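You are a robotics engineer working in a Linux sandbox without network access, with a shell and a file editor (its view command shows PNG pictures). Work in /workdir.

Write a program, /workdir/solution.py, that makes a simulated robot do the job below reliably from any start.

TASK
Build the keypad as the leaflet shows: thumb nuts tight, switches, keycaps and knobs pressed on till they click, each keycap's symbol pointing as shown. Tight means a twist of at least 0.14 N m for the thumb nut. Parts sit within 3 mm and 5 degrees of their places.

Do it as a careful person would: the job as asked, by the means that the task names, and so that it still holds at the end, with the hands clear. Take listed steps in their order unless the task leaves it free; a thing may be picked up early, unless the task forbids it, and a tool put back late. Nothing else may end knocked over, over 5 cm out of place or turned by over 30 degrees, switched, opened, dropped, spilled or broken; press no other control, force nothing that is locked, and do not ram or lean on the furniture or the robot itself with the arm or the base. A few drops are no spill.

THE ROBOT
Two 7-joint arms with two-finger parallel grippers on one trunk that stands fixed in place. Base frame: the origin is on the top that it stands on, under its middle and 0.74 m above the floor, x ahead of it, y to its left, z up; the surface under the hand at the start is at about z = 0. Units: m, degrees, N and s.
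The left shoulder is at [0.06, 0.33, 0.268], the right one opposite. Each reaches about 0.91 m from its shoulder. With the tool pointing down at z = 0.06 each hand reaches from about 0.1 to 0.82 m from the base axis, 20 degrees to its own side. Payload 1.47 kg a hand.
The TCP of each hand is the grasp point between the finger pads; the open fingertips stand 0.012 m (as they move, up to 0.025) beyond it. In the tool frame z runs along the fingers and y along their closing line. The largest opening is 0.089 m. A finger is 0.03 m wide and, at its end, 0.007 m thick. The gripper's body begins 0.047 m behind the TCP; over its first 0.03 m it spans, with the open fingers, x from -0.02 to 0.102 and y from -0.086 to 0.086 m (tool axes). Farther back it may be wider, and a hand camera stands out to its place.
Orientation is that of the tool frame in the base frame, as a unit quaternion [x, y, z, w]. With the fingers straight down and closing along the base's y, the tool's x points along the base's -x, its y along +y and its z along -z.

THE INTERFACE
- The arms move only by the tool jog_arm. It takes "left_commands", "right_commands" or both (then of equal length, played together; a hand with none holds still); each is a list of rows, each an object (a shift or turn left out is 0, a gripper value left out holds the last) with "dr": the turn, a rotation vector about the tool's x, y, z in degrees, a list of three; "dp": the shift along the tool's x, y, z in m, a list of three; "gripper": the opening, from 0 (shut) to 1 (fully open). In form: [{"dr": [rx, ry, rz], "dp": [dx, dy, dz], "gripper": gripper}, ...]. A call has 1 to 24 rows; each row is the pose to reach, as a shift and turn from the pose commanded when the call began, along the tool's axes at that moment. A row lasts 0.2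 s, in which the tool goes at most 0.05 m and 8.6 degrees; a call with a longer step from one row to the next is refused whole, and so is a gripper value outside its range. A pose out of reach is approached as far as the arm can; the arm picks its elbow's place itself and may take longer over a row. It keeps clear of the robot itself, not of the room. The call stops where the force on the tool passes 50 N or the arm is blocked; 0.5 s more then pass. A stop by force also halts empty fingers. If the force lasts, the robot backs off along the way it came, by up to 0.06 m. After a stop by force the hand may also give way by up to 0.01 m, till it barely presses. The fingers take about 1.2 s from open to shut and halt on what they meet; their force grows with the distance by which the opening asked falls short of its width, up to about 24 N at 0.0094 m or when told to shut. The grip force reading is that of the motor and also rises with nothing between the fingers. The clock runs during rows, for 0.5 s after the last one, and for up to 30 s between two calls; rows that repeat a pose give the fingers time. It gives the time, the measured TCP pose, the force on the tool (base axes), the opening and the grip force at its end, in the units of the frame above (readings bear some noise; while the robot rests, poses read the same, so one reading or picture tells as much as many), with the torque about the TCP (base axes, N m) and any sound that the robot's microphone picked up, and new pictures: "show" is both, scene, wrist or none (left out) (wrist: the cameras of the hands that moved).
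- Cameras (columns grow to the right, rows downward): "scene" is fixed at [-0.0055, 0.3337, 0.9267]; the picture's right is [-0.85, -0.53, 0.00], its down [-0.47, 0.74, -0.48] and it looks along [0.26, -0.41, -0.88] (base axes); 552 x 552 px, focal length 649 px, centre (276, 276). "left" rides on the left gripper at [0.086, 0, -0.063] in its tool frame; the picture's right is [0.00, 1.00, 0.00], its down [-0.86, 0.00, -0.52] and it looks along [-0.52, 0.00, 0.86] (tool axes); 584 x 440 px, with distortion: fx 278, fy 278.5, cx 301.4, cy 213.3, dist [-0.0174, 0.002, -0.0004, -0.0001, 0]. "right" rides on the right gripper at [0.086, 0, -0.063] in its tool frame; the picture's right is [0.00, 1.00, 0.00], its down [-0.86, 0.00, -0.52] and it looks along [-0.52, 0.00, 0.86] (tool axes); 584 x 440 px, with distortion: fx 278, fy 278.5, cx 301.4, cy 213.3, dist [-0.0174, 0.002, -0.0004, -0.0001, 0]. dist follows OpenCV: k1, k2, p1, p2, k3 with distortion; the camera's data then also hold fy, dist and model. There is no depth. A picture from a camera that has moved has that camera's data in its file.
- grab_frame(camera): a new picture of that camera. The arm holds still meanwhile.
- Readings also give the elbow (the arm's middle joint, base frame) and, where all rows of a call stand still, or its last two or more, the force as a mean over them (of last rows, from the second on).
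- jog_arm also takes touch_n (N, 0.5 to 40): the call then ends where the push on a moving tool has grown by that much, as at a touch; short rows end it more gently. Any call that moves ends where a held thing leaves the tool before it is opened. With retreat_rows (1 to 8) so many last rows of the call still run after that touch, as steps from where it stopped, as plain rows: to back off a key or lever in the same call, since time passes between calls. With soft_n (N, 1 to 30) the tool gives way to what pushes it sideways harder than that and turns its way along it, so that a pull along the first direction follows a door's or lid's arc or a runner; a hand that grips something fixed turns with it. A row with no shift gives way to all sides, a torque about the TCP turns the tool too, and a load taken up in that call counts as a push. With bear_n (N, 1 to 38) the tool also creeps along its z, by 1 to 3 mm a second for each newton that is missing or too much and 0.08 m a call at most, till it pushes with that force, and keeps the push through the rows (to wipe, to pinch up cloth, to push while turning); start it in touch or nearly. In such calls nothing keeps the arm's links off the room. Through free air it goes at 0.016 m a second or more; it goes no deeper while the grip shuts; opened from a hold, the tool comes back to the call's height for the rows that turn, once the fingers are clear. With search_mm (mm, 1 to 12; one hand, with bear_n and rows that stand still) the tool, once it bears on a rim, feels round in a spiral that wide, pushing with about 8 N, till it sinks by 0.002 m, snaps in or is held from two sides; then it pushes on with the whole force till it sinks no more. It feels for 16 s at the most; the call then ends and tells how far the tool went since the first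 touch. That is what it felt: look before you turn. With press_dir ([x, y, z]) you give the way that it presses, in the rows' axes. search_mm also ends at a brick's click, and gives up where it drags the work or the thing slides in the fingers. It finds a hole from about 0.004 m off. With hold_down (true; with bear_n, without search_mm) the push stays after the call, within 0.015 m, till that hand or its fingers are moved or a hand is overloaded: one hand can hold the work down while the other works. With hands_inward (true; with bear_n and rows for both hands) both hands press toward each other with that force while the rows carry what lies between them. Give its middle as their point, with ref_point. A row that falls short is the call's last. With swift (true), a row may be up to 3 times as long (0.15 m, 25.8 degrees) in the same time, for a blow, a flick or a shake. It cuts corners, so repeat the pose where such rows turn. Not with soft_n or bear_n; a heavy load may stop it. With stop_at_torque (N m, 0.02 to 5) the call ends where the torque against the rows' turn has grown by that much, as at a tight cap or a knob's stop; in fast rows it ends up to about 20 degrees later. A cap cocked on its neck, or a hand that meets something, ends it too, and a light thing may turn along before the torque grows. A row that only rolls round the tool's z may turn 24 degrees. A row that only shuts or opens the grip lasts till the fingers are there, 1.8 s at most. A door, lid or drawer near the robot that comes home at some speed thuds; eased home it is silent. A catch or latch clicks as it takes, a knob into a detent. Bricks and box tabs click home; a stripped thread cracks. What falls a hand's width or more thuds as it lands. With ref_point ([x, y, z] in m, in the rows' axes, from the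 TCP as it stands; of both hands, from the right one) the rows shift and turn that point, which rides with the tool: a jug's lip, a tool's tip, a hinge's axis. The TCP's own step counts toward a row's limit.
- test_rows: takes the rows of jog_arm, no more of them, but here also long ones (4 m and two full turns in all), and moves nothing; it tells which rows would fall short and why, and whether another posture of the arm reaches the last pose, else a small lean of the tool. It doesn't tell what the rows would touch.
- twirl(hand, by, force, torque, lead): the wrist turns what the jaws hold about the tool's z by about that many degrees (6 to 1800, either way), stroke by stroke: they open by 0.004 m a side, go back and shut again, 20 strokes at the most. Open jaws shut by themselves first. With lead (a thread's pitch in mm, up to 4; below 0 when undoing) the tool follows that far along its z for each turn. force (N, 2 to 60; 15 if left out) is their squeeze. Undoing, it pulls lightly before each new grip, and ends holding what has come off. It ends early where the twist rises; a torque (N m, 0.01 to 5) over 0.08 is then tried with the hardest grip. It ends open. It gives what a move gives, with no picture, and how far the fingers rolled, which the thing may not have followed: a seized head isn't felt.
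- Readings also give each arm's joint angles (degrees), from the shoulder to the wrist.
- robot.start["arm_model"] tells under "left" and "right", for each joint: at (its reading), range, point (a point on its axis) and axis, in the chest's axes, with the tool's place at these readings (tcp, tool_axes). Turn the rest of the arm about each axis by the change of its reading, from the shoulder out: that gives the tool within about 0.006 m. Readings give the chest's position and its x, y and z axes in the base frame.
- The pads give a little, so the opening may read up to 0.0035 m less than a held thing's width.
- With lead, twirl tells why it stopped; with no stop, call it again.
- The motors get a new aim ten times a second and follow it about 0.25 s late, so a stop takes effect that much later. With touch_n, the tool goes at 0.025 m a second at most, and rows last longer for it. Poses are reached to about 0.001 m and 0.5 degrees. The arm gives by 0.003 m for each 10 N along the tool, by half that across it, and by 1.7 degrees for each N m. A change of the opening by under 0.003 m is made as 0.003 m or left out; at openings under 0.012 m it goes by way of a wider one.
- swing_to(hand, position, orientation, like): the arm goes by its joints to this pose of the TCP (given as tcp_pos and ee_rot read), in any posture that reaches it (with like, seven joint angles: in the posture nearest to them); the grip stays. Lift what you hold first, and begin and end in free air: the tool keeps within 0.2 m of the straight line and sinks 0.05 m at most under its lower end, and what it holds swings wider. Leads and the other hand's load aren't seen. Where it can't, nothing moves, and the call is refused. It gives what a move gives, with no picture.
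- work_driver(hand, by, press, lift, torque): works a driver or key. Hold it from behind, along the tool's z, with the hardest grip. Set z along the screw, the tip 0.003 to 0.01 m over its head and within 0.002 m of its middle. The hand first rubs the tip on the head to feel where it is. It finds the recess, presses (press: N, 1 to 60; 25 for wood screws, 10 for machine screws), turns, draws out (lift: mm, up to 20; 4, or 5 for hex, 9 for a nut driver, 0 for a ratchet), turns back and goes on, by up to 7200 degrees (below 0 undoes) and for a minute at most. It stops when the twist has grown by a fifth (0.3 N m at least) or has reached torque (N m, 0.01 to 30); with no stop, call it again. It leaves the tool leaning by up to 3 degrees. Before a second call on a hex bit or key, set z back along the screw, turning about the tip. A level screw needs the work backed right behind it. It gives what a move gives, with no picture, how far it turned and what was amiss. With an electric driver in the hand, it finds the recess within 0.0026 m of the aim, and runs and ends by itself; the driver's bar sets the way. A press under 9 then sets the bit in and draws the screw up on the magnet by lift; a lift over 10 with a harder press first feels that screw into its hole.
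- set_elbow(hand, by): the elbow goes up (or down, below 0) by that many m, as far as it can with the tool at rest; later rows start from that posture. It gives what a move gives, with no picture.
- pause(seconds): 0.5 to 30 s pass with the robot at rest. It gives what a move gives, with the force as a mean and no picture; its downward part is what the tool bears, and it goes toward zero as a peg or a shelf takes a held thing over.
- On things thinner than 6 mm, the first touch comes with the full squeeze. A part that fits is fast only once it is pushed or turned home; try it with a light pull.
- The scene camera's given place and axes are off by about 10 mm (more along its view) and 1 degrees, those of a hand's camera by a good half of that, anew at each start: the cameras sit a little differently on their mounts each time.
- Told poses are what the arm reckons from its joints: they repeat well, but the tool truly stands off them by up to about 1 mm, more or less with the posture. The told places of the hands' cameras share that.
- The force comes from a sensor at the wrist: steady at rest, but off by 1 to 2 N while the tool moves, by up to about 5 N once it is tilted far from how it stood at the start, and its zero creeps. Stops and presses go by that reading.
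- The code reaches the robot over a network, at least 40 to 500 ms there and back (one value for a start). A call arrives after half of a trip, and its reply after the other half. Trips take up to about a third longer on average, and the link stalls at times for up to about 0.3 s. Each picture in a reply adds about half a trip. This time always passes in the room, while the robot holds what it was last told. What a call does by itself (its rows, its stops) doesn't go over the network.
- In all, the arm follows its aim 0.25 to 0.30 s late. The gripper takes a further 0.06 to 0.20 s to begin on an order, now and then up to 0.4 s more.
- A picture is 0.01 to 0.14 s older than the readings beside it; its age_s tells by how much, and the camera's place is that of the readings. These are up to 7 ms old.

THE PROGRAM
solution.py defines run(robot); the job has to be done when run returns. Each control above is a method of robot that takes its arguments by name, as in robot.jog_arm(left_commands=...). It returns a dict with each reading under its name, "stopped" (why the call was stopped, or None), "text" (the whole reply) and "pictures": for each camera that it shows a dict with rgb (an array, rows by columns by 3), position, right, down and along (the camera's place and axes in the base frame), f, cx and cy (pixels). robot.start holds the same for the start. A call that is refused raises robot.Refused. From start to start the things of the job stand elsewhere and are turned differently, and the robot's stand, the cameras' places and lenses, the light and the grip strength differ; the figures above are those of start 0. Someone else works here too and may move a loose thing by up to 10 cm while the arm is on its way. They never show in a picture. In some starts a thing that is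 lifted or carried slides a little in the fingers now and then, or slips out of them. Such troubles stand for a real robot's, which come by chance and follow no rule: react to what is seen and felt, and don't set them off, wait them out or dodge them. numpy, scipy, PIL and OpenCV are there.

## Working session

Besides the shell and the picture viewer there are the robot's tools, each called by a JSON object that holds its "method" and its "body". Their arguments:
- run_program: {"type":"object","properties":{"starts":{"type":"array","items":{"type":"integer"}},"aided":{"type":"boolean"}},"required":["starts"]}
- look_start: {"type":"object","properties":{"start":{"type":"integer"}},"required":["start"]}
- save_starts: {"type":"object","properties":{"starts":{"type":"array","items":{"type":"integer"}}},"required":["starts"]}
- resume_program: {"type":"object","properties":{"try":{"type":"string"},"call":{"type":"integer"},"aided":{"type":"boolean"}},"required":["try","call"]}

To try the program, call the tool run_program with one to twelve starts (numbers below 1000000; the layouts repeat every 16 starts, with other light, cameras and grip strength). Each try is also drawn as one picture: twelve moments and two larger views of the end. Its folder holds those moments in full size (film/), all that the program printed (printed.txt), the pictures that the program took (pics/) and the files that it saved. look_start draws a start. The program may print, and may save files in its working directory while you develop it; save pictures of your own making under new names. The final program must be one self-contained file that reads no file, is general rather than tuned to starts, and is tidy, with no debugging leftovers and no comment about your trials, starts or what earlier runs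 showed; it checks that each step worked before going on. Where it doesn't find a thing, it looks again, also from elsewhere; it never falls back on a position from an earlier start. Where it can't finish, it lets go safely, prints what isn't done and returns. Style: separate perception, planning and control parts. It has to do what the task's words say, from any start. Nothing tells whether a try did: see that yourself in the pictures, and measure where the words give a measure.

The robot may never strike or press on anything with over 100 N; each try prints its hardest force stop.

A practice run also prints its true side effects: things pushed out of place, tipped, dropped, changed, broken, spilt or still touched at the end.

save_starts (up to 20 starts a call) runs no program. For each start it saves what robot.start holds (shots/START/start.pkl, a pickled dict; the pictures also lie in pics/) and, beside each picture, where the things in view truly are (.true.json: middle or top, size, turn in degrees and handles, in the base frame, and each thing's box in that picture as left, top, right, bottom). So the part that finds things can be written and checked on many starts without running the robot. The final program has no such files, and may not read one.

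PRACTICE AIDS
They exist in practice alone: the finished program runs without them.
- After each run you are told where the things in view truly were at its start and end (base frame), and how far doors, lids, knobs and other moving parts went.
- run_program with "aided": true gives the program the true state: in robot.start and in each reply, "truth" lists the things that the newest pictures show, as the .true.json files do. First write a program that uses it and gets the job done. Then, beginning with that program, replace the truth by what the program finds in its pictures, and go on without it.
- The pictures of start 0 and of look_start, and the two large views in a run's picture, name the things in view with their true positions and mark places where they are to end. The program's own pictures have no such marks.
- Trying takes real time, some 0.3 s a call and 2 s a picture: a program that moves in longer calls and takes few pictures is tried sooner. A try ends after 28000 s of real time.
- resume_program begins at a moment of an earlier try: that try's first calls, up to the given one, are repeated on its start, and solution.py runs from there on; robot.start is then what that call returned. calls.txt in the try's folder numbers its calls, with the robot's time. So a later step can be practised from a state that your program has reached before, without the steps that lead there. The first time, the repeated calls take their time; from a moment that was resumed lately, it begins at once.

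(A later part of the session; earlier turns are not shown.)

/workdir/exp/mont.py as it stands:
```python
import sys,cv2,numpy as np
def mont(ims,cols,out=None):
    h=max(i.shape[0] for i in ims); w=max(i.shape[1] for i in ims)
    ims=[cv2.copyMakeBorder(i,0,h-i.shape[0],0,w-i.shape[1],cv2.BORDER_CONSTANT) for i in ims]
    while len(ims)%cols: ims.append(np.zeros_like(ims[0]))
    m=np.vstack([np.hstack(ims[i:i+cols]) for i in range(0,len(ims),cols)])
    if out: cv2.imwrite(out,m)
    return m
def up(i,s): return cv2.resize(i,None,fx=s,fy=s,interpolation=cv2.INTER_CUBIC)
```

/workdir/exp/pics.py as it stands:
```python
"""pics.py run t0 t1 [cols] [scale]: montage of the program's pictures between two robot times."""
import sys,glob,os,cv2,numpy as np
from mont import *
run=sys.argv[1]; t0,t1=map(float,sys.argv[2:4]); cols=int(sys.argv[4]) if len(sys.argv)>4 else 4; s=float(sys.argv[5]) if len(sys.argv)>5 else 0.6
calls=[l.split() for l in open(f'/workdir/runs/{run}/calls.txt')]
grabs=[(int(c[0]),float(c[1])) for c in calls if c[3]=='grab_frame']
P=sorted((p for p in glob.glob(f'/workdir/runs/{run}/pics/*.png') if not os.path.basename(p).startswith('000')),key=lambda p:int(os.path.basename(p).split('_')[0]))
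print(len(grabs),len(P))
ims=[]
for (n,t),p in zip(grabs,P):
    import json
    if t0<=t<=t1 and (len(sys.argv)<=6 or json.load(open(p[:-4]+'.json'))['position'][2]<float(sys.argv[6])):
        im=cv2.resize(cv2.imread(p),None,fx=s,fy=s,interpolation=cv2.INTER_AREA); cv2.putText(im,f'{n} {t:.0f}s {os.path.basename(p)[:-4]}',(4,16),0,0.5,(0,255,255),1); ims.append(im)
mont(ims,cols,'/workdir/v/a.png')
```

{"method": "run_program", "body": {"starts": [2008,2009,2010,2011,2012,2013,2014,2015], "aided": false}}

```text
start 2008: the program ran to its end; ended at 1424 s after 734 calls; force stops 0; side effects: none; picture: runs/061_start2008/film.png
truly, at the start (base frame, m): keypad case middle [0.252, -0.016, 0.017], turned -96.0 degrees; brass weight middle [0.203, 0.194, 0.005], turned -82.0 degrees; circuit board middle [0.435, -0.078, 0.027], turned -90.0 degrees; switch plate middle [0.435, -0.154, 0.016], turned -90.0 degrees; thumb nut middle [0.426, -0.285, 0.007], turned 24.0 degrees; thumb nut middle [0.363, -0.265, 0.007], turned -94.0 degrees; key switch middle [0.27, -0.167, 0.008], turned 120.0 degrees; key switch middle [0.4, 0.197, 0.008], turned -76.0 degrees; key switch middle [0.361, 0.211, 0.008], turned -135.0 degrees; key switch middle [0.183, -0.096, 0.008], turned 25.0 degrees; key switch middle [0.251, 0.304, 0.008], turned -80.0 degrees; key switch middle [0.145, -0.07, 0.008], turned 79.0 degrees; red keycap middle [0.324, -0.183, 0.006], turned -104.0 degrees; green keycap middle [0.275, -0.316, 0.006], turned -119.0 degrees; yellow keycap middle [0.256, -0.228, 0.006], turned -159.0 degrees; blue keycap middle [0.319, -0.027, 0.006], turned -103.0 degrees
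truly, at the end (base frame, m): keypad case middle [0.251, -0.017, 0.017], turned -96.0 degrees; circuit board middle [0.251, -0.016, 0.029], turned -96.0 degrees; switch plate middle [0.251, -0.016, 0.025], turned -96.0 degrees; thumb nut middle [0.242, -0.1, 0.033], turned -15.0 degrees; thumb nut middle [0.259, 0.067, 0.033], turned -132.0 degrees; key switch middle [0.274, 0.034, 0.029], turned 84.0 degrees; key switch middle [0.235, 0.01, 0.029], turned -96.0 degrees; key switch middle [0.238, 0.037, 0.029], turned 174.0 degrees; key switch middle [0.268, -0.022, 0.029], turned 84.0 degrees; key switch middle [0.232, -0.018, 0.029], turned -96.0 degrees; key switch middle [0.271, 0.006, 0.029], turned -6.0 degrees; red keycap middle [0.274, 0.034, 0.039], turned -96.0 degrees; green keycap middle [0.271, 0.006, 0.039], turned -96.0 degrees; yellow keycap middle [0.268, -0.022, 0.039], turned -96.0 degrees; white keycap middle [0.238, 0.037, 0.039], turned -96.0 degrees; blue keycap middle [0.235, 0.01, 0.039], turned -96.0 degrees
Trying again, as no plate is in sight.
The keypad is built.

start 2009: the program ran to its end; ended at 1234 s after 721 calls; force stops 0; side effects: none; picture: runs/061_start2009/film.png
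truly, at the start (base frame, m): keypad case middle [0.284, 0.161, 0.017], turned -96.0 degrees; brass weight middle [0.307, 0.379, 0.005], turned -99.0 degrees; circuit board middle [0.426, 0.347, 0.022], turned 88.0 degrees; switch plate middle [0.428, 0.029, 0.016], turned -90.0 degrees; thumb nut middle [0.2, 0.052, 0.007], turned 162.0 degrees; thumb nut middle [0.361, 0.157, 0.007], turned -49.0 degrees; key switch middle [0.216, 0.33, 0.008], turned -109.0 degrees; key switch middle [0.13, 0.237, 0.008], turned 34.0 degrees; key switch middle [0.146, 0.475, 0.008], turned 65.0 degrees; key switch middle [0.308, 0.304, 0.008], turned -176.0 degrees; key switch middle [0.356, 0.377, 0.008], turned 123.0 degrees; key switch middle [0.203, 0.387, 0.008], turned -97.0 degrees; red keycap middle [0.133, 0.001, 0.006], turned 103.0 degrees; green keycap middle [0.205, 0.118, 0.006], turned -37.0 degrees; yellow keycap middle [0.289, -0.004, 0.006], turned 167.0 degrees; white keycap middle [0.332, -0.122, 0.006], turned -82.0 degrees
truly, at the end (base frame, m): keypad case middle [0.283, 0.161, 0.017], turned -96.0 degrees; circuit board middle [0.283, 0.161, 0.029], turned -95.0 degrees; switch plate middle [0.283, 0.161, 0.025], turned -95.0 degrees; thumb nut middle [0.291, 0.244, 0.033], turned 154.0 degrees; thumb nut middle [0.275, 0.077, 0.033], turned -131.0 degrees; key switch middle [0.27, 0.215, 0.029], turned -96.0 degrees; key switch middle [0.268, 0.187, 0.029], turned 84.0 degrees; key switch middle [0.265, 0.159, 0.029], turned -5.0 degrees; key switch middle [0.303, 0.184, 0.029], turned 175.0 degrees; key switch middle [0.306, 0.211, 0.029], turned 85.0 degrees; key switch middle [0.301, 0.156, 0.029], turned 175.0 degrees; red keycap middle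 [0.306, 0.211, 0.039], turned -95.0 degrees; green keycap middle [0.303, 0.184, 0.039], turned -96.0 degrees; yellow keycap middle [0.301, 0.156, 0.039], turned -96.0 degrees; white keycap middle [0.27, 0.215, 0.039], turned -95.0 degrees; blue keycap middle [0.268, 0.187, 0.039], turned -96.0 degrees
The keypad is built.

start 2010: the program ran to its end; ended at 1440 s after 869 calls; force stops 0; side effects: none; picture: runs/061_start2010/film.png
truly, at the start (base frame, m): keypad case middle [0.304, -0.13, 0.017], turned -89.0 degrees; brass weight middle [0.341, 0.097, 0.005], turned 5.0 degrees; circuit board middle [0.161, 0.061, 0.01], turned -126.0 degrees; switch plate middle [0.435, -0.205, 0.016], turned -90.0 degrees; thumb nut middle [0.219, -0.315, 0.007], turned -77.0 degrees; thumb nut middle [0.197, -0.084, 0.007], turned -128.0 degrees; key switch middle [0.306, -0.304, 0.008], turned -48.0 degrees; key switch middle [0.374, -0.072, 0.008], turned -44.0 degrees; key switch middle [0.264, 0.062, 0.008], turned -88.0 degrees; key switch middle [0.29, 0.018, 0.008], turned -114.0 degrees; key switch middle [0.104, 0.198, 0.008], turned 161.0 degrees; key switch middle [0.267, 0.152, 0.008], turned 1.0 degrees; red keycap middle [0.433, -0.404, 0.006], turned 35.0 degrees; green keycap middle [0.145, -0.195, 0.006], turned 129.0 degrees; yellow keycap middle [0.358, -0.34, 0.006], turned -61.0 degrees; blue keycap middle [0.107, -0.061, 0.006], turned 154.0 degrees
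truly, at the end (base frame, m): keypad case middle [0.302, -0.13, 0.017], turned -89.0 degrees; circuit board middle [0.303, -0.129, 0.029], turned -89.0 degrees; switch plate middle [0.302, -0.129, 0.025], turned -89.0 degrees; thumb nut middle [0.304, -0.214, 0.033], turned 5.0 degrees; thumb nut middle [0.3, -0.046, 0.033], turned 178.0 degrees; key switch middle [0.284, -0.106, 0.029], turned -89.0 degrees; key switch middle [0.321, -0.133, 0.029], turned -89.0 degrees; key switch middle [0.283, -0.078, 0.029], turned -178.0 degrees; key switch middle [0.285, -0.134, 0.029], turned 91.0 degrees; key switch middle [0.32, -0.105, 0.029], turned 1.0 degrees; red keycap middle [0.319, -0.077, 0.039], turned -89.0 degrees; green keycap middle [0.32, -0.105, 0.039], turned -89.0 degrees; yellow keycap middle [0.321, -0.133, 0.039], turned -89.0 degrees; white keycap middle [0.283, -0.078, 0.039], turned -89.0 degrees; blue keycap middle [0.284, -0.106, 0.039], turned -89.0 degrees; purple keycap middle [0.285, -0.134, 0.039], turned -89.0 degrees
Trying again, as the thumb nut isn't where it was.
Trying again, as the switch isn't where it was.
The keypad is built.

start 2011: the program ran to its end; ended at 2458 s after 1379 calls; force stops 0; side effects: none; picture: runs/061_start2011/film.png
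truly, at the start (base frame, m): keypad case middle [0.315, -0.074, 0.017], turned -89.0 degrees; brass weight middle [0.379, 0.177, 0.005], turned -90.0 degrees; circuit board middle [0.385, 0.201, 0.019], turned -7.0 degrees; switch plate middle [0.435, -0.155, 0.016], turned -90.0 degrees; thumb nut middle [0.427, -0.294, 0.007], turned 57.0 degrees; thumb nut middle [0.23, -0.213, 0.007], turned 17.0 degrees; key switch middle [0.368, 0.089, 0.008], turned -14.0 degrees; key switch middle [0.249, 0.247, 0.008], turned 84.0 degrees; key switch middle [0.212, 0.224, 0.008], turned 177.0 degrees; key switch middle [0.321, -0.199, 0.008], turned 107.0 degrees; key switch middle [0.104, -0.02, 0.008], turned -54.0 degrees; key switch middle [0.31, 0.099, 0.008], turned 5.0 degrees; red keycap middle [0.36, -0.299, 0.006], turned 38.0 degrees; yellow keycap middle [0.495, -0.061, 0.006], turned 101.0 degrees; white keycap middle [0.088, -0.231, 0.006], turned 147.0 degrees; blue keycap middle [0.181, -0.194, 0.006], turned -111.0 degrees
truly, at the end (base frame, m): keypad case middle [0.31, -0.071, 0.017], turned -89.0 degrees; circuit board middle [0.309, -0.071, 0.029], turned -89.0 degrees; switch plate middle [0.31, -0.071, 0.025], turned -89.0 degrees; thumb nut middle [0.309, 0.013, 0.033], turned 12.0 degrees; thumb nut middle [0.311, -0.155, 0.033], turned 24.0 degrees; key switch middle [0.328, -0.074, 0.029], turned 1.0 degrees; key switch middle [0.291, -0.019, 0.029], turned 1.0 degrees; key switch middle [0.291, -0.047, 0.029], turned 91.0 degrees; key switch middle [0.292, -0.075, 0.029], turned 91.0 degrees; key switch middle [0.327, -0.046, 0.029], turned 1.0 degrees; red keycap middle [0.327, -0.018, 0.039], turned -89.0 degrees; green keycap middle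 [0.327, -0.046, 0.039], turned -89.0 degrees; yellow keycap middle [0.328, -0.074, 0.039], turned -89.0 degrees; white keycap middle [0.291, -0.019, 0.039], turned -89.0 degrees; blue keycap middle [0.291, -0.047, 0.039], turned -89.0 degrees; purple keycap middle [0.292, -0.075, 0.039], turned -89.0 degrees
Trying again, as no weight is in sight.
Trying again, as no switch is in sight.
Trying again, as no switch is in sight.
Trying again, as no switch is in sight.
Trying again, as no switch is in sight.
Trying again, as no switch is in sight.
Trying again, as no switch is in sight.
The keypad is built.

start 2012: the program ran to its end; ended at 1341 s after 766 calls; force stops 0; side effects: none; picture: runs/061_start2012/film.png
truly, at the start (base frame, m): keypad case middle [0.305, -0.033, 0.017], turned -93.0 degrees; brass weight middle [0.4, 0.241, 0.005], turned 74.0 degrees; circuit board middle [0.18, 0.19, 0.01], turned -121.0 degrees; switch plate middle [0.448, -0.15, 0.016], turned -89.0 degrees; thumb nut middle [0.383, -0.341, 0.007], turned 148.0 degrees; thumb nut middle [0.228, -0.113, 0.007], turned -83.0 degrees; key switch middle [0.289, 0.121, 0.008], turned 163.0 degrees; key switch middle [0.086, -0.053, 0.008], turned -3.0 degrees; key switch middle [0.384, 0.048, 0.008], turned 137.0 degrees; key switch middle [0.374, -0.102, 0.008], turned 38.0 degrees; key switch middle [0.22, -0.002, 0.008], turned 179.0 degrees; key switch middle [0.36, 0.119, 0.008], turned -138.0 degrees; red keycap middle [0.234, -0.353, 0.006], turned -2.0 degrees; green keycap middle [0.229, -0.295, 0.006], turned -16.0 degrees; yellow keycap middle [0.277, -0.265, 0.006], turned -169.0 degrees; white keycap middle [0.191, -0.036, 0.006], turned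 -2.0 degrees
truly, at the end (base frame, m): keypad case middle [0.303, -0.034, 0.017], turned -94.0 degrees; circuit board middle [0.303, -0.035, 0.029], turned -93.0 degrees; switch plate middle [0.303, -0.034, 0.025], turned -94.0 degrees; thumb nut middle [0.298, -0.118, 0.033], turned 127.0 degrees; thumb nut middle [0.308, 0.05, 0.033], turned -111.0 degrees; key switch middle [0.32, -0.039, 0.029], turned -4.0 degrees; key switch middle [0.284, -0.037, 0.029], turned 177.0 degrees; red keycap middle [0.324, 0.016, 0.039], turned -94.0 degrees; green keycap middle [0.322, -0.011, 0.039], turned -94.0 degrees; yellow keycap middle [0.32, -0.039, 0.039], turned -94.0 degrees; white keycap middle [0.288, 0.019, 0.039], turned -94.0 degrees; blue keycap middle [0.286, -0.009, 0.039], turned -93.0 degrees; purple keycap middle [0.284, -0.037, 0.039], turned -94.0 degrees; dial knob middle [0.285, -0.078, 0.036], turned 52.0 degrees; dial knob middle [0.317, -0.08, 0.036], turned -1.0 degrees; teal block middle [0.362, -0.497, 0.043], turned -90.0 degrees
Trying again, as the thumb nut slipped out of the fingers.
The keypad is built.

start 2013: the program ran to its end; ended at 1406 s after 839 calls; force stops 0; side effects: none; picture: runs/061_start2013/film.png
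truly, at the start (base frame, m): keypad case middle [0.245, 0.01, 0.017], turned -90.0 degrees; brass weight middle [0.098, 0.111, 0.005], turned -47.0 degrees; circuit board middle [0.336, 0.095, 0.018], turned 69.0 degrees; switch plate middle [0.386, -0.106, 0.016], turned -90.0 degrees; thumb nut middle [0.282, -0.138, 0.007], turned -29.0 degrees; thumb nut middle [0.157, -0.094, 0.007], turned -163.0 degrees; key switch middle [0.008, 0.089, 0.008], turned -106.0 degrees; key switch middle [0.265, 0.203, 0.008], turned 69.0 degrees; key switch middle [0.072, 0.019, 0.008], turned -157.0 degrees; key switch middle [0.15, 0.182, 0.008], turned -117.0 degrees; key switch middle [0.174, 0.126, 0.008], turned 130.0 degrees; red keycap middle [0.164, 0.055, 0.006], turned -165.0 degrees; green keycap middle [0.122, -0.265, 0.006], turned 29.0 degrees; white keycap middle [0.47, -0.23, 0.006], turned 26.0 degrees; blue keycap middle [0.263, 0.15, 0.006], turned 55.0 degrees; purple keycap middle [0.266, -0.185, 0.006], turned 25.0 degrees
truly, at the end (base frame, m): keypad case middle [0.244, 0.01, 0.017], turned -90.0 degrees; circuit board middle [0.244, 0.009, 0.029], turned -90.0 degrees; switch plate middle [0.244, 0.01, 0.025], turned -90.0 degrees; thumb nut middle [0.245, -0.074, 0.033], turned -61.0 degrees; thumb nut middle [0.244, 0.094, 0.033], turned 173.0 degrees; key switch middle [0.262, 0.034, 0.029], turned -90.0 degrees; key switch middle [0.262, 0.062, 0.029], turned -180.0 degrees; key switch middle [0.263, 0.006, 0.029], turned 1.0 degrees; key switch middle [0.226, 0.034, 0.029], turned -179.0 degrees; key switch middle [0.227, 0.006, 0.029], turned -90.0 degrees; key switch middle [0.226, 0.062, 0.029], turned 90.0 degrees; red keycap middle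 [0.262, 0.062, 0.039], turned -90.0 degrees; green keycap middle [0.262, 0.034, 0.039], turned -89.0 degrees; yellow keycap middle [0.263, 0.006, 0.039], turned -89.0 degrees; white keycap middle [0.226, 0.062, 0.039], turned -89.0 degrees; blue keycap middle [0.226, 0.034, 0.039], turned -90.0 degrees
Trying again, as the green keycap isn't where it was.
The keypad is built.

start 2014: the program ran to its end; ended at 1247 s after 716 calls; force stops 0; side effects: none; picture: runs/061_start2014/film.png
truly, at the start (base frame, m): keypad case middle [0.245, -0.037, 0.017], turned -91.0 degrees; brass weight middle [0.003, 0.092, 0.005], turned -146.0 degrees; circuit board middle [0.356, 0.092, 0.014], turned -11.0 degrees; switch plate middle [0.38, -0.116, 0.016], turned -101.0 degrees; thumb nut middle [0.262, 0.175, 0.007], turned 117.0 degrees; thumb nut middle [0.17, -0.066, 0.007], turned -151.0 degrees; key switch middle [0.171, 0.011, 0.008], turned -163.0 degrees; key switch middle [0.129, -0.061, 0.008], turned 132.0 degrees; key switch middle [0.15, 0.083, 0.008], turned -82.0 degrees; key switch middle [0.301, 0.342, 0.008], turned 132.0 degrees; key switch middle [0.105, 0.106, 0.008], turned 64.0 degrees; key switch middle [0.218, 0.139, 0.008], turned -79.0 degrees; red keycap middle [0.174, -0.185, 0.006], turned -10.0 degrees; green keycap middle [0.158, -0.287, 0.006], turned -174.0 degrees; yellow keycap middle [0.073, -0.049, 0.006], turned -126.0 degrees; white keycap middle [0.316, -0.127, 0.006], turned -165.0 degrees
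truly, at the end (base frame, m): keypad case middle [0.245, -0.036, 0.017], turned -91.0 degrees; circuit board middle [0.245, -0.036, 0.029], turned -91.0 degrees; switch plate middle [0.245, -0.036, 0.025], turned -91.0 degrees; thumb nut middle [0.246, 0.048, 0.033], turned 25.0 degrees; thumb nut middle [0.243, -0.12, 0.033], turned 145.0 degrees; key switch middle [0.264, 0.016, 0.029], turned 180.0 degrees; key switch middle [0.263, -0.012, 0.029], turned 89.0 degrees; key switch middle [0.263, -0.04, 0.029], turned -91.0 degrees; key switch middle [0.227, -0.04, 0.029], turned 89.0 degrees; key switch middle [0.227, -0.012, 0.029], turned 89.0 degrees; key switch middle [0.228, 0.016, 0.029], turned -91.0 degrees; red keycap middle [0.264, 0.016, 0.039], turned -91.0 degrees; green keycap middle [0.263, -0.012, 0.039], turned -91.0 degrees; yellow keycap middle [0.263, -0.04, 0.039], turned -90.0 degrees; white keycap middle [0.228, 0.016, 0.039], turned -91.0 degrees; blue keycap middle [0.227, -0.012, 0.039], turned -91.0 degrees
The keypad is built.

start 2015: the program ran to its end; ended at 1631 s after 1025 calls; force stops 0; side effects: none; picture: runs/061_start2015/film.png
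truly, at the start (base frame, m): keypad case middle [0.295, 0.06, 0.017], turned -90.0 degrees; brass weight middle [0.295, 0.214, 0.005], turned -88.0 degrees; circuit board middle [0.415, -0.165, 0.018], turned -47.0 degrees; switch plate middle [0.452, -0.036, 0.016], turned -92.0 degrees; thumb nut middle [0.247, -0.123, 0.007], turned -59.0 degrees; thumb nut middle [0.374, 0.12, 0.007], turned -174.0 degrees; key switch middle [0.431, 0.375, 0.008], turned -113.0 degrees; key switch middle [0.377, 0.034, 0.008], turned 178.0 degrees; key switch middle [0.203, 0.109, 0.008], turned 21.0 degrees; key switch middle [0.119, 0.133, 0.008], turned -43.0 degrees; key switch middle [0.201, 0.318, 0.008], turned 11.0 degrees; key switch middle [0.146, 0.264, 0.008], turned -77.0 degrees; red keycap middle [0.238, 0.164, 0.006], turned 11.0 degrees; green keycap middle [0.266, -0.233, 0.006], turned 103.0 degrees; yellow keycap middle [0.302, -0.179, 0.006], turned 48.0 degrees; white keycap middle [0.162, -0.16, 0.006], turned -88.0 degrees
truly, at the end (base frame, m): keypad case middle [0.294, 0.061, 0.017], turned -90.0 degrees; circuit board middle [0.294, 0.061, 0.029], turned -90.0 degrees; switch plate middle [0.293, 0.061, 0.025], turned -89.0 degrees; thumb nut middle [0.293, 0.145, 0.033], turned -110.0 degrees; thumb nut middle [0.294, -0.023, 0.033], turned 176.0 degrees; key switch middle [0.311, 0.057, 0.029], turned -179.0 degrees; key switch middle [0.311, 0.085, 0.029], turned -180.0 degrees; key switch middle [0.311, 0.113, 0.029], turned 1.0 degrees; key switch middle [0.275, 0.113, 0.029], turned -90.0 degrees; key switch middle [0.275, 0.085, 0.029], turned 1.0 degrees; key switch middle [0.276, 0.057, 0.029], turned -89.0 degrees; red keycap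 middle [0.311, 0.113, 0.039], turned -90.0 degrees; green keycap middle [0.311, 0.085, 0.039], turned -89.0 degrees; yellow keycap middle [0.311, 0.057, 0.039], turned -89.0 degrees; white keycap middle [0.275, 0.113, 0.039], turned -90.0 degrees; blue keycap middle [0.275, 0.085, 0.039], turned -89.0 degrees
Trying again, as the thumb nut isn't where it was.
Trying again, as the thumb nut slipped out of the fingers.
Trying again, as the green keycap slipped out of the fingers.
Trying again, as the blue keycap has shifted in the fingers.
The keypad is built.
```

```bash
cd /workdir; cat exp/ends.py | head -30; python3 exp/ends.py 061
```

```text
import sys,glob,os,re,cv2,numpy as np
T=[]
for d in sorted(glob.glob('/workdir/runs/%s_start*'%sys.argv[1])):
    P=sorted(glob.glob(d+'/pics/*.png'),key=lambda p:int(re.match(r'\d+',os.path.basename(p)).group()))
    im=cv2.imread(P[-1]); im=(255*(im/255.)**0.8).astype(np.uint8)[60:380,82:522]
    im=cv2.resize(im,None,fx=0.9,fy=0.9,interpolation=cv2.INTER_AREA)
    cv2.putText(im,d.split('start')[1],(4,18),0,0.6,(0,255,255),2); T.append(im)
while len(T)%4: T.append(np.zeros_like(T[0]))
os.makedirs('/workdir/v',exist_ok=True)
cv2.imwrite('/workdir/v/ends.png',np.vstack([np.hstack(T[i:i+4]) for i in range(0,len(T),4)]))
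```

View /workdir/v/ends.png

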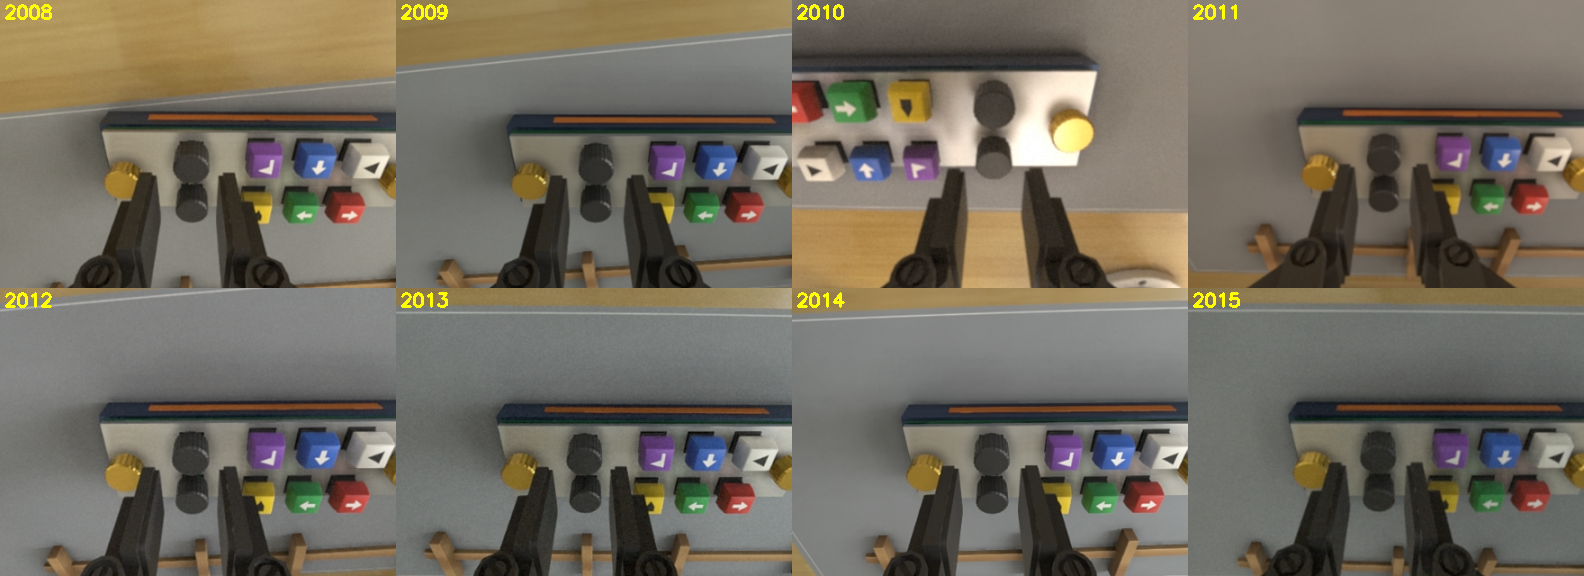

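View /workdir/runs/061_start2011/film.png

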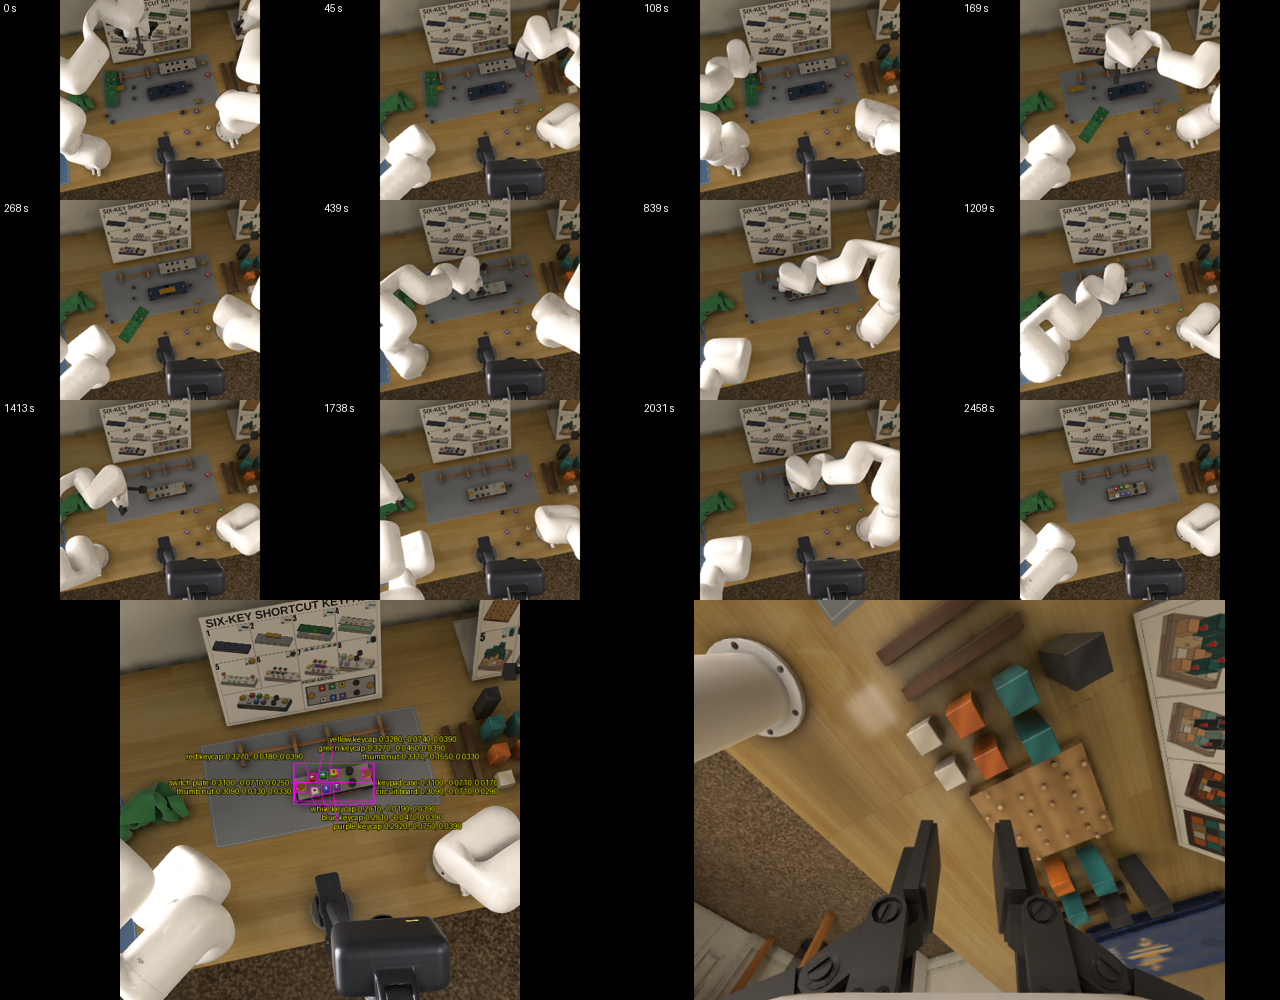

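```bash
cd /workdir/exp; python3 pics.py 061_start2011 1100 2000 7 0.36 0.25
```

```text
337 337
```

View /workdir/v/a.png

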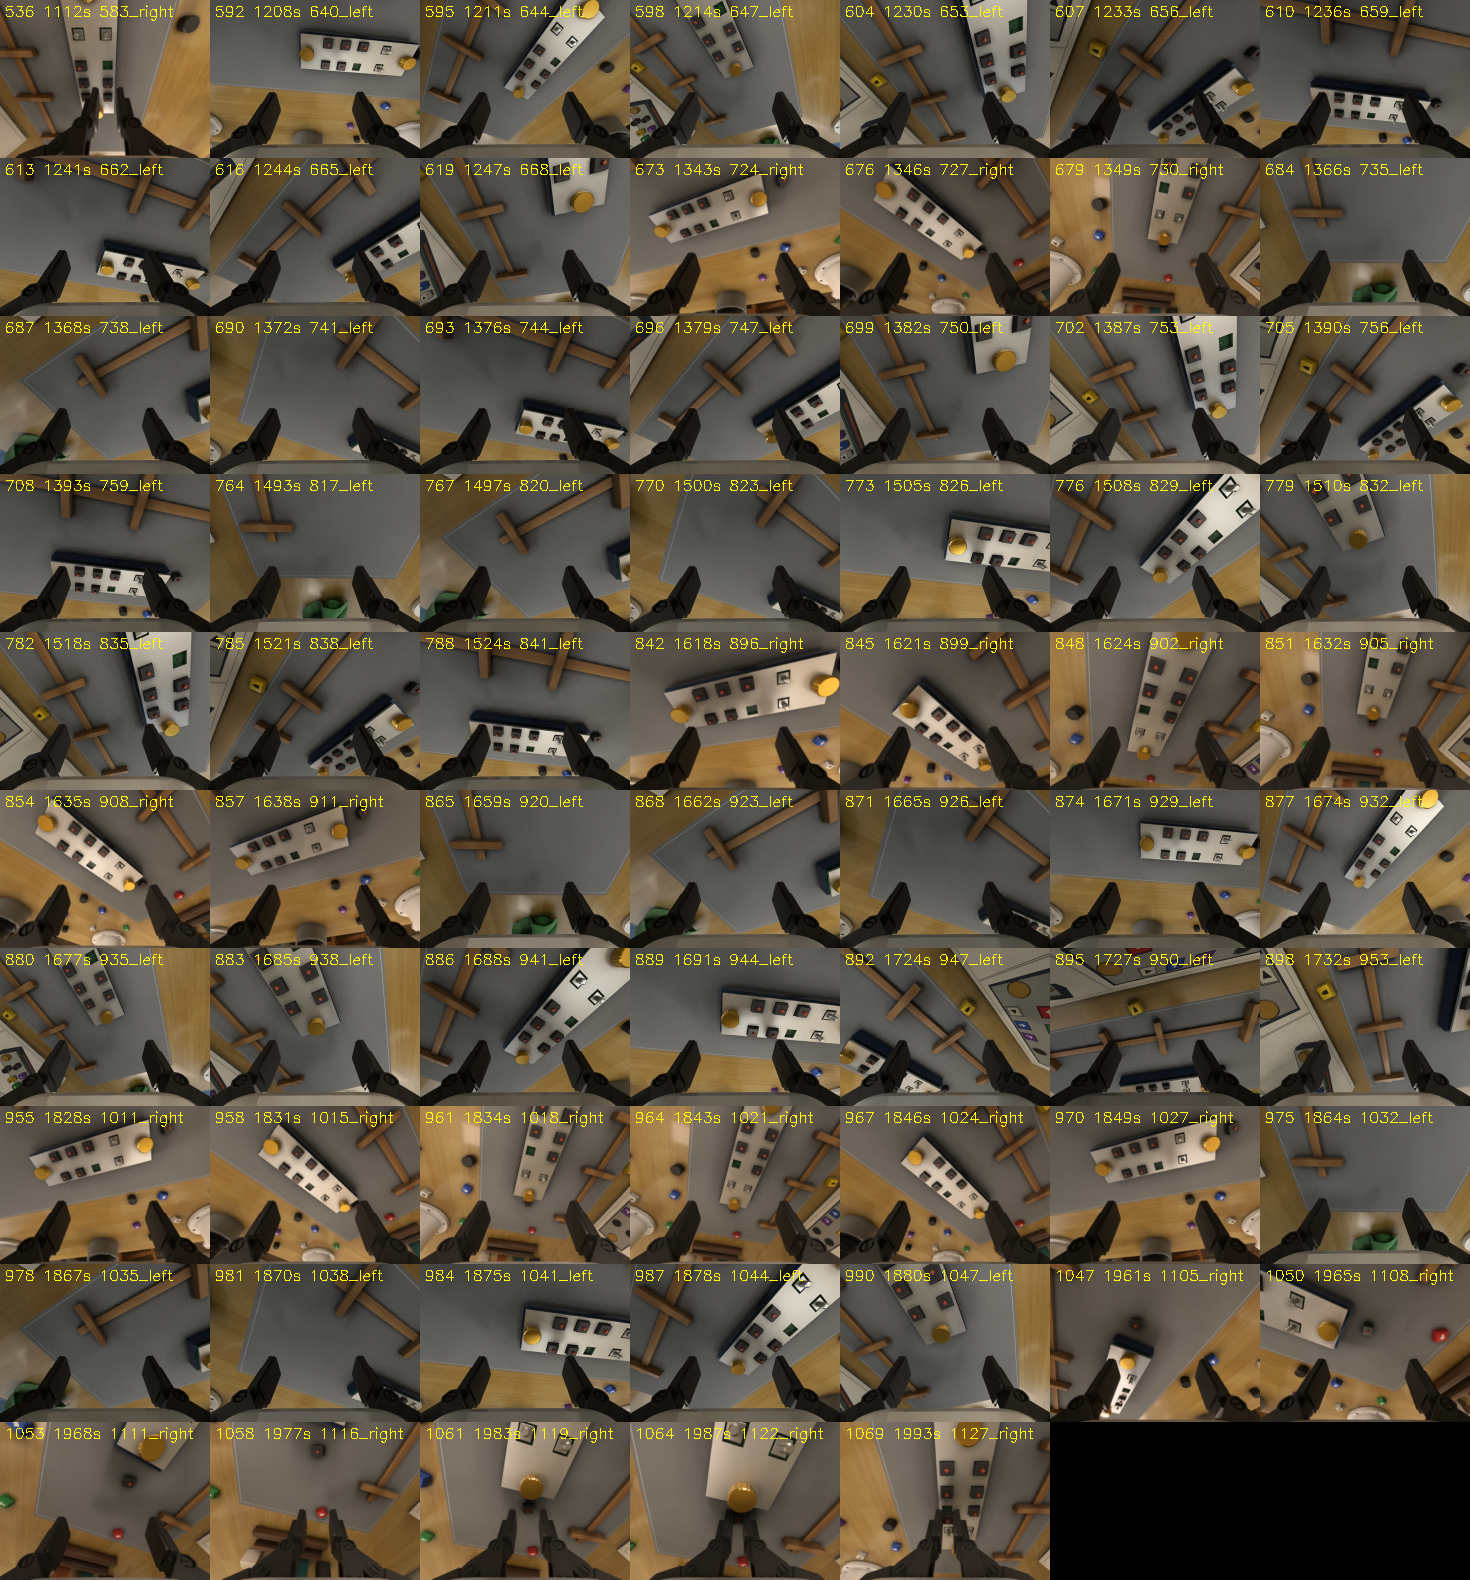

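```bash
cd /workdir; ls; wc -l solution.py src/*.py; cmp solution.py exp/solution_061.py && echo same; cat exp/plain.py; cat exp/mk.sh
```

```text
__pycache__
exp
pics
runs
shots
solution.py
src
start0
v
  2582 solution.py
   199 src/a_geometry.py
   244 src/b_models.py
   255 src/c_views.py
   365 src/d_detection.py
   289 src/d_room.py
   468 src/e_planning.py
   217 src/f_control.py
   545 src/g_job.py
  5164 total
same
"""Views of a plain run, calibrated as the program did."""
from lib import *
import os,json
def plain_views(run):
    calls=[l.split() for l in open(f'/workdir/runs/{run}/calls.txt')]
    grabs=[(int(c[0]),float(c[1])) for c in calls if c[3]=='grab_frame']
    P=sorted((p for p in glob.glob(f'/workdir/runs/{run}/pics/*.png') if not os.path.basename(p).startswith('000')),key=lambda p:int(os.path.basename(p).split('_')[0]))
    lens={h:Lens() for h in HANDS}; files=dict(zip([g[0] for g in grabs],P))
    def get(n,opening=0.0887):
        p=files[n]; d=json.load(open(p[:-4]+'.json')); d['rgb']=cv2.imread(p)[:,:,::-1]; h=p[:-4].split('_')[-1]
        R=Rotation.from_matrix(np.array([d['right'],d['down'],d['along']]).T).as_matrix()
        v=View(d,lens[h],make_pose(R,d['position'])@invert(CAMERA_MOUNT),opening); v.hand=h; return v
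    first=[get(n) for n,_ in grabs[:16]]
    calibrate({h:[v for v in first if v.hand==h] for h in HANDS})
    return get,[g[0] for g in grabs],lens
#!/bin/bash
# mk.sh ["python lines"]: development build; mk.sh final: the plain program
cd /workdir
if [ "$1" = final ]; then cat src/[a-g]_*.py > solution.py; else cat src/[a-g]_*.py exp/dev.py > solution.py; for l in "$@"; do if [ -f "$l" ]; then cat "$l"; else echo "$l"; fi >> solution.py; done; fi
python3 -m py_compile solution.py && python3 -m pyflakes solution.py 2>/dev/null | head
```

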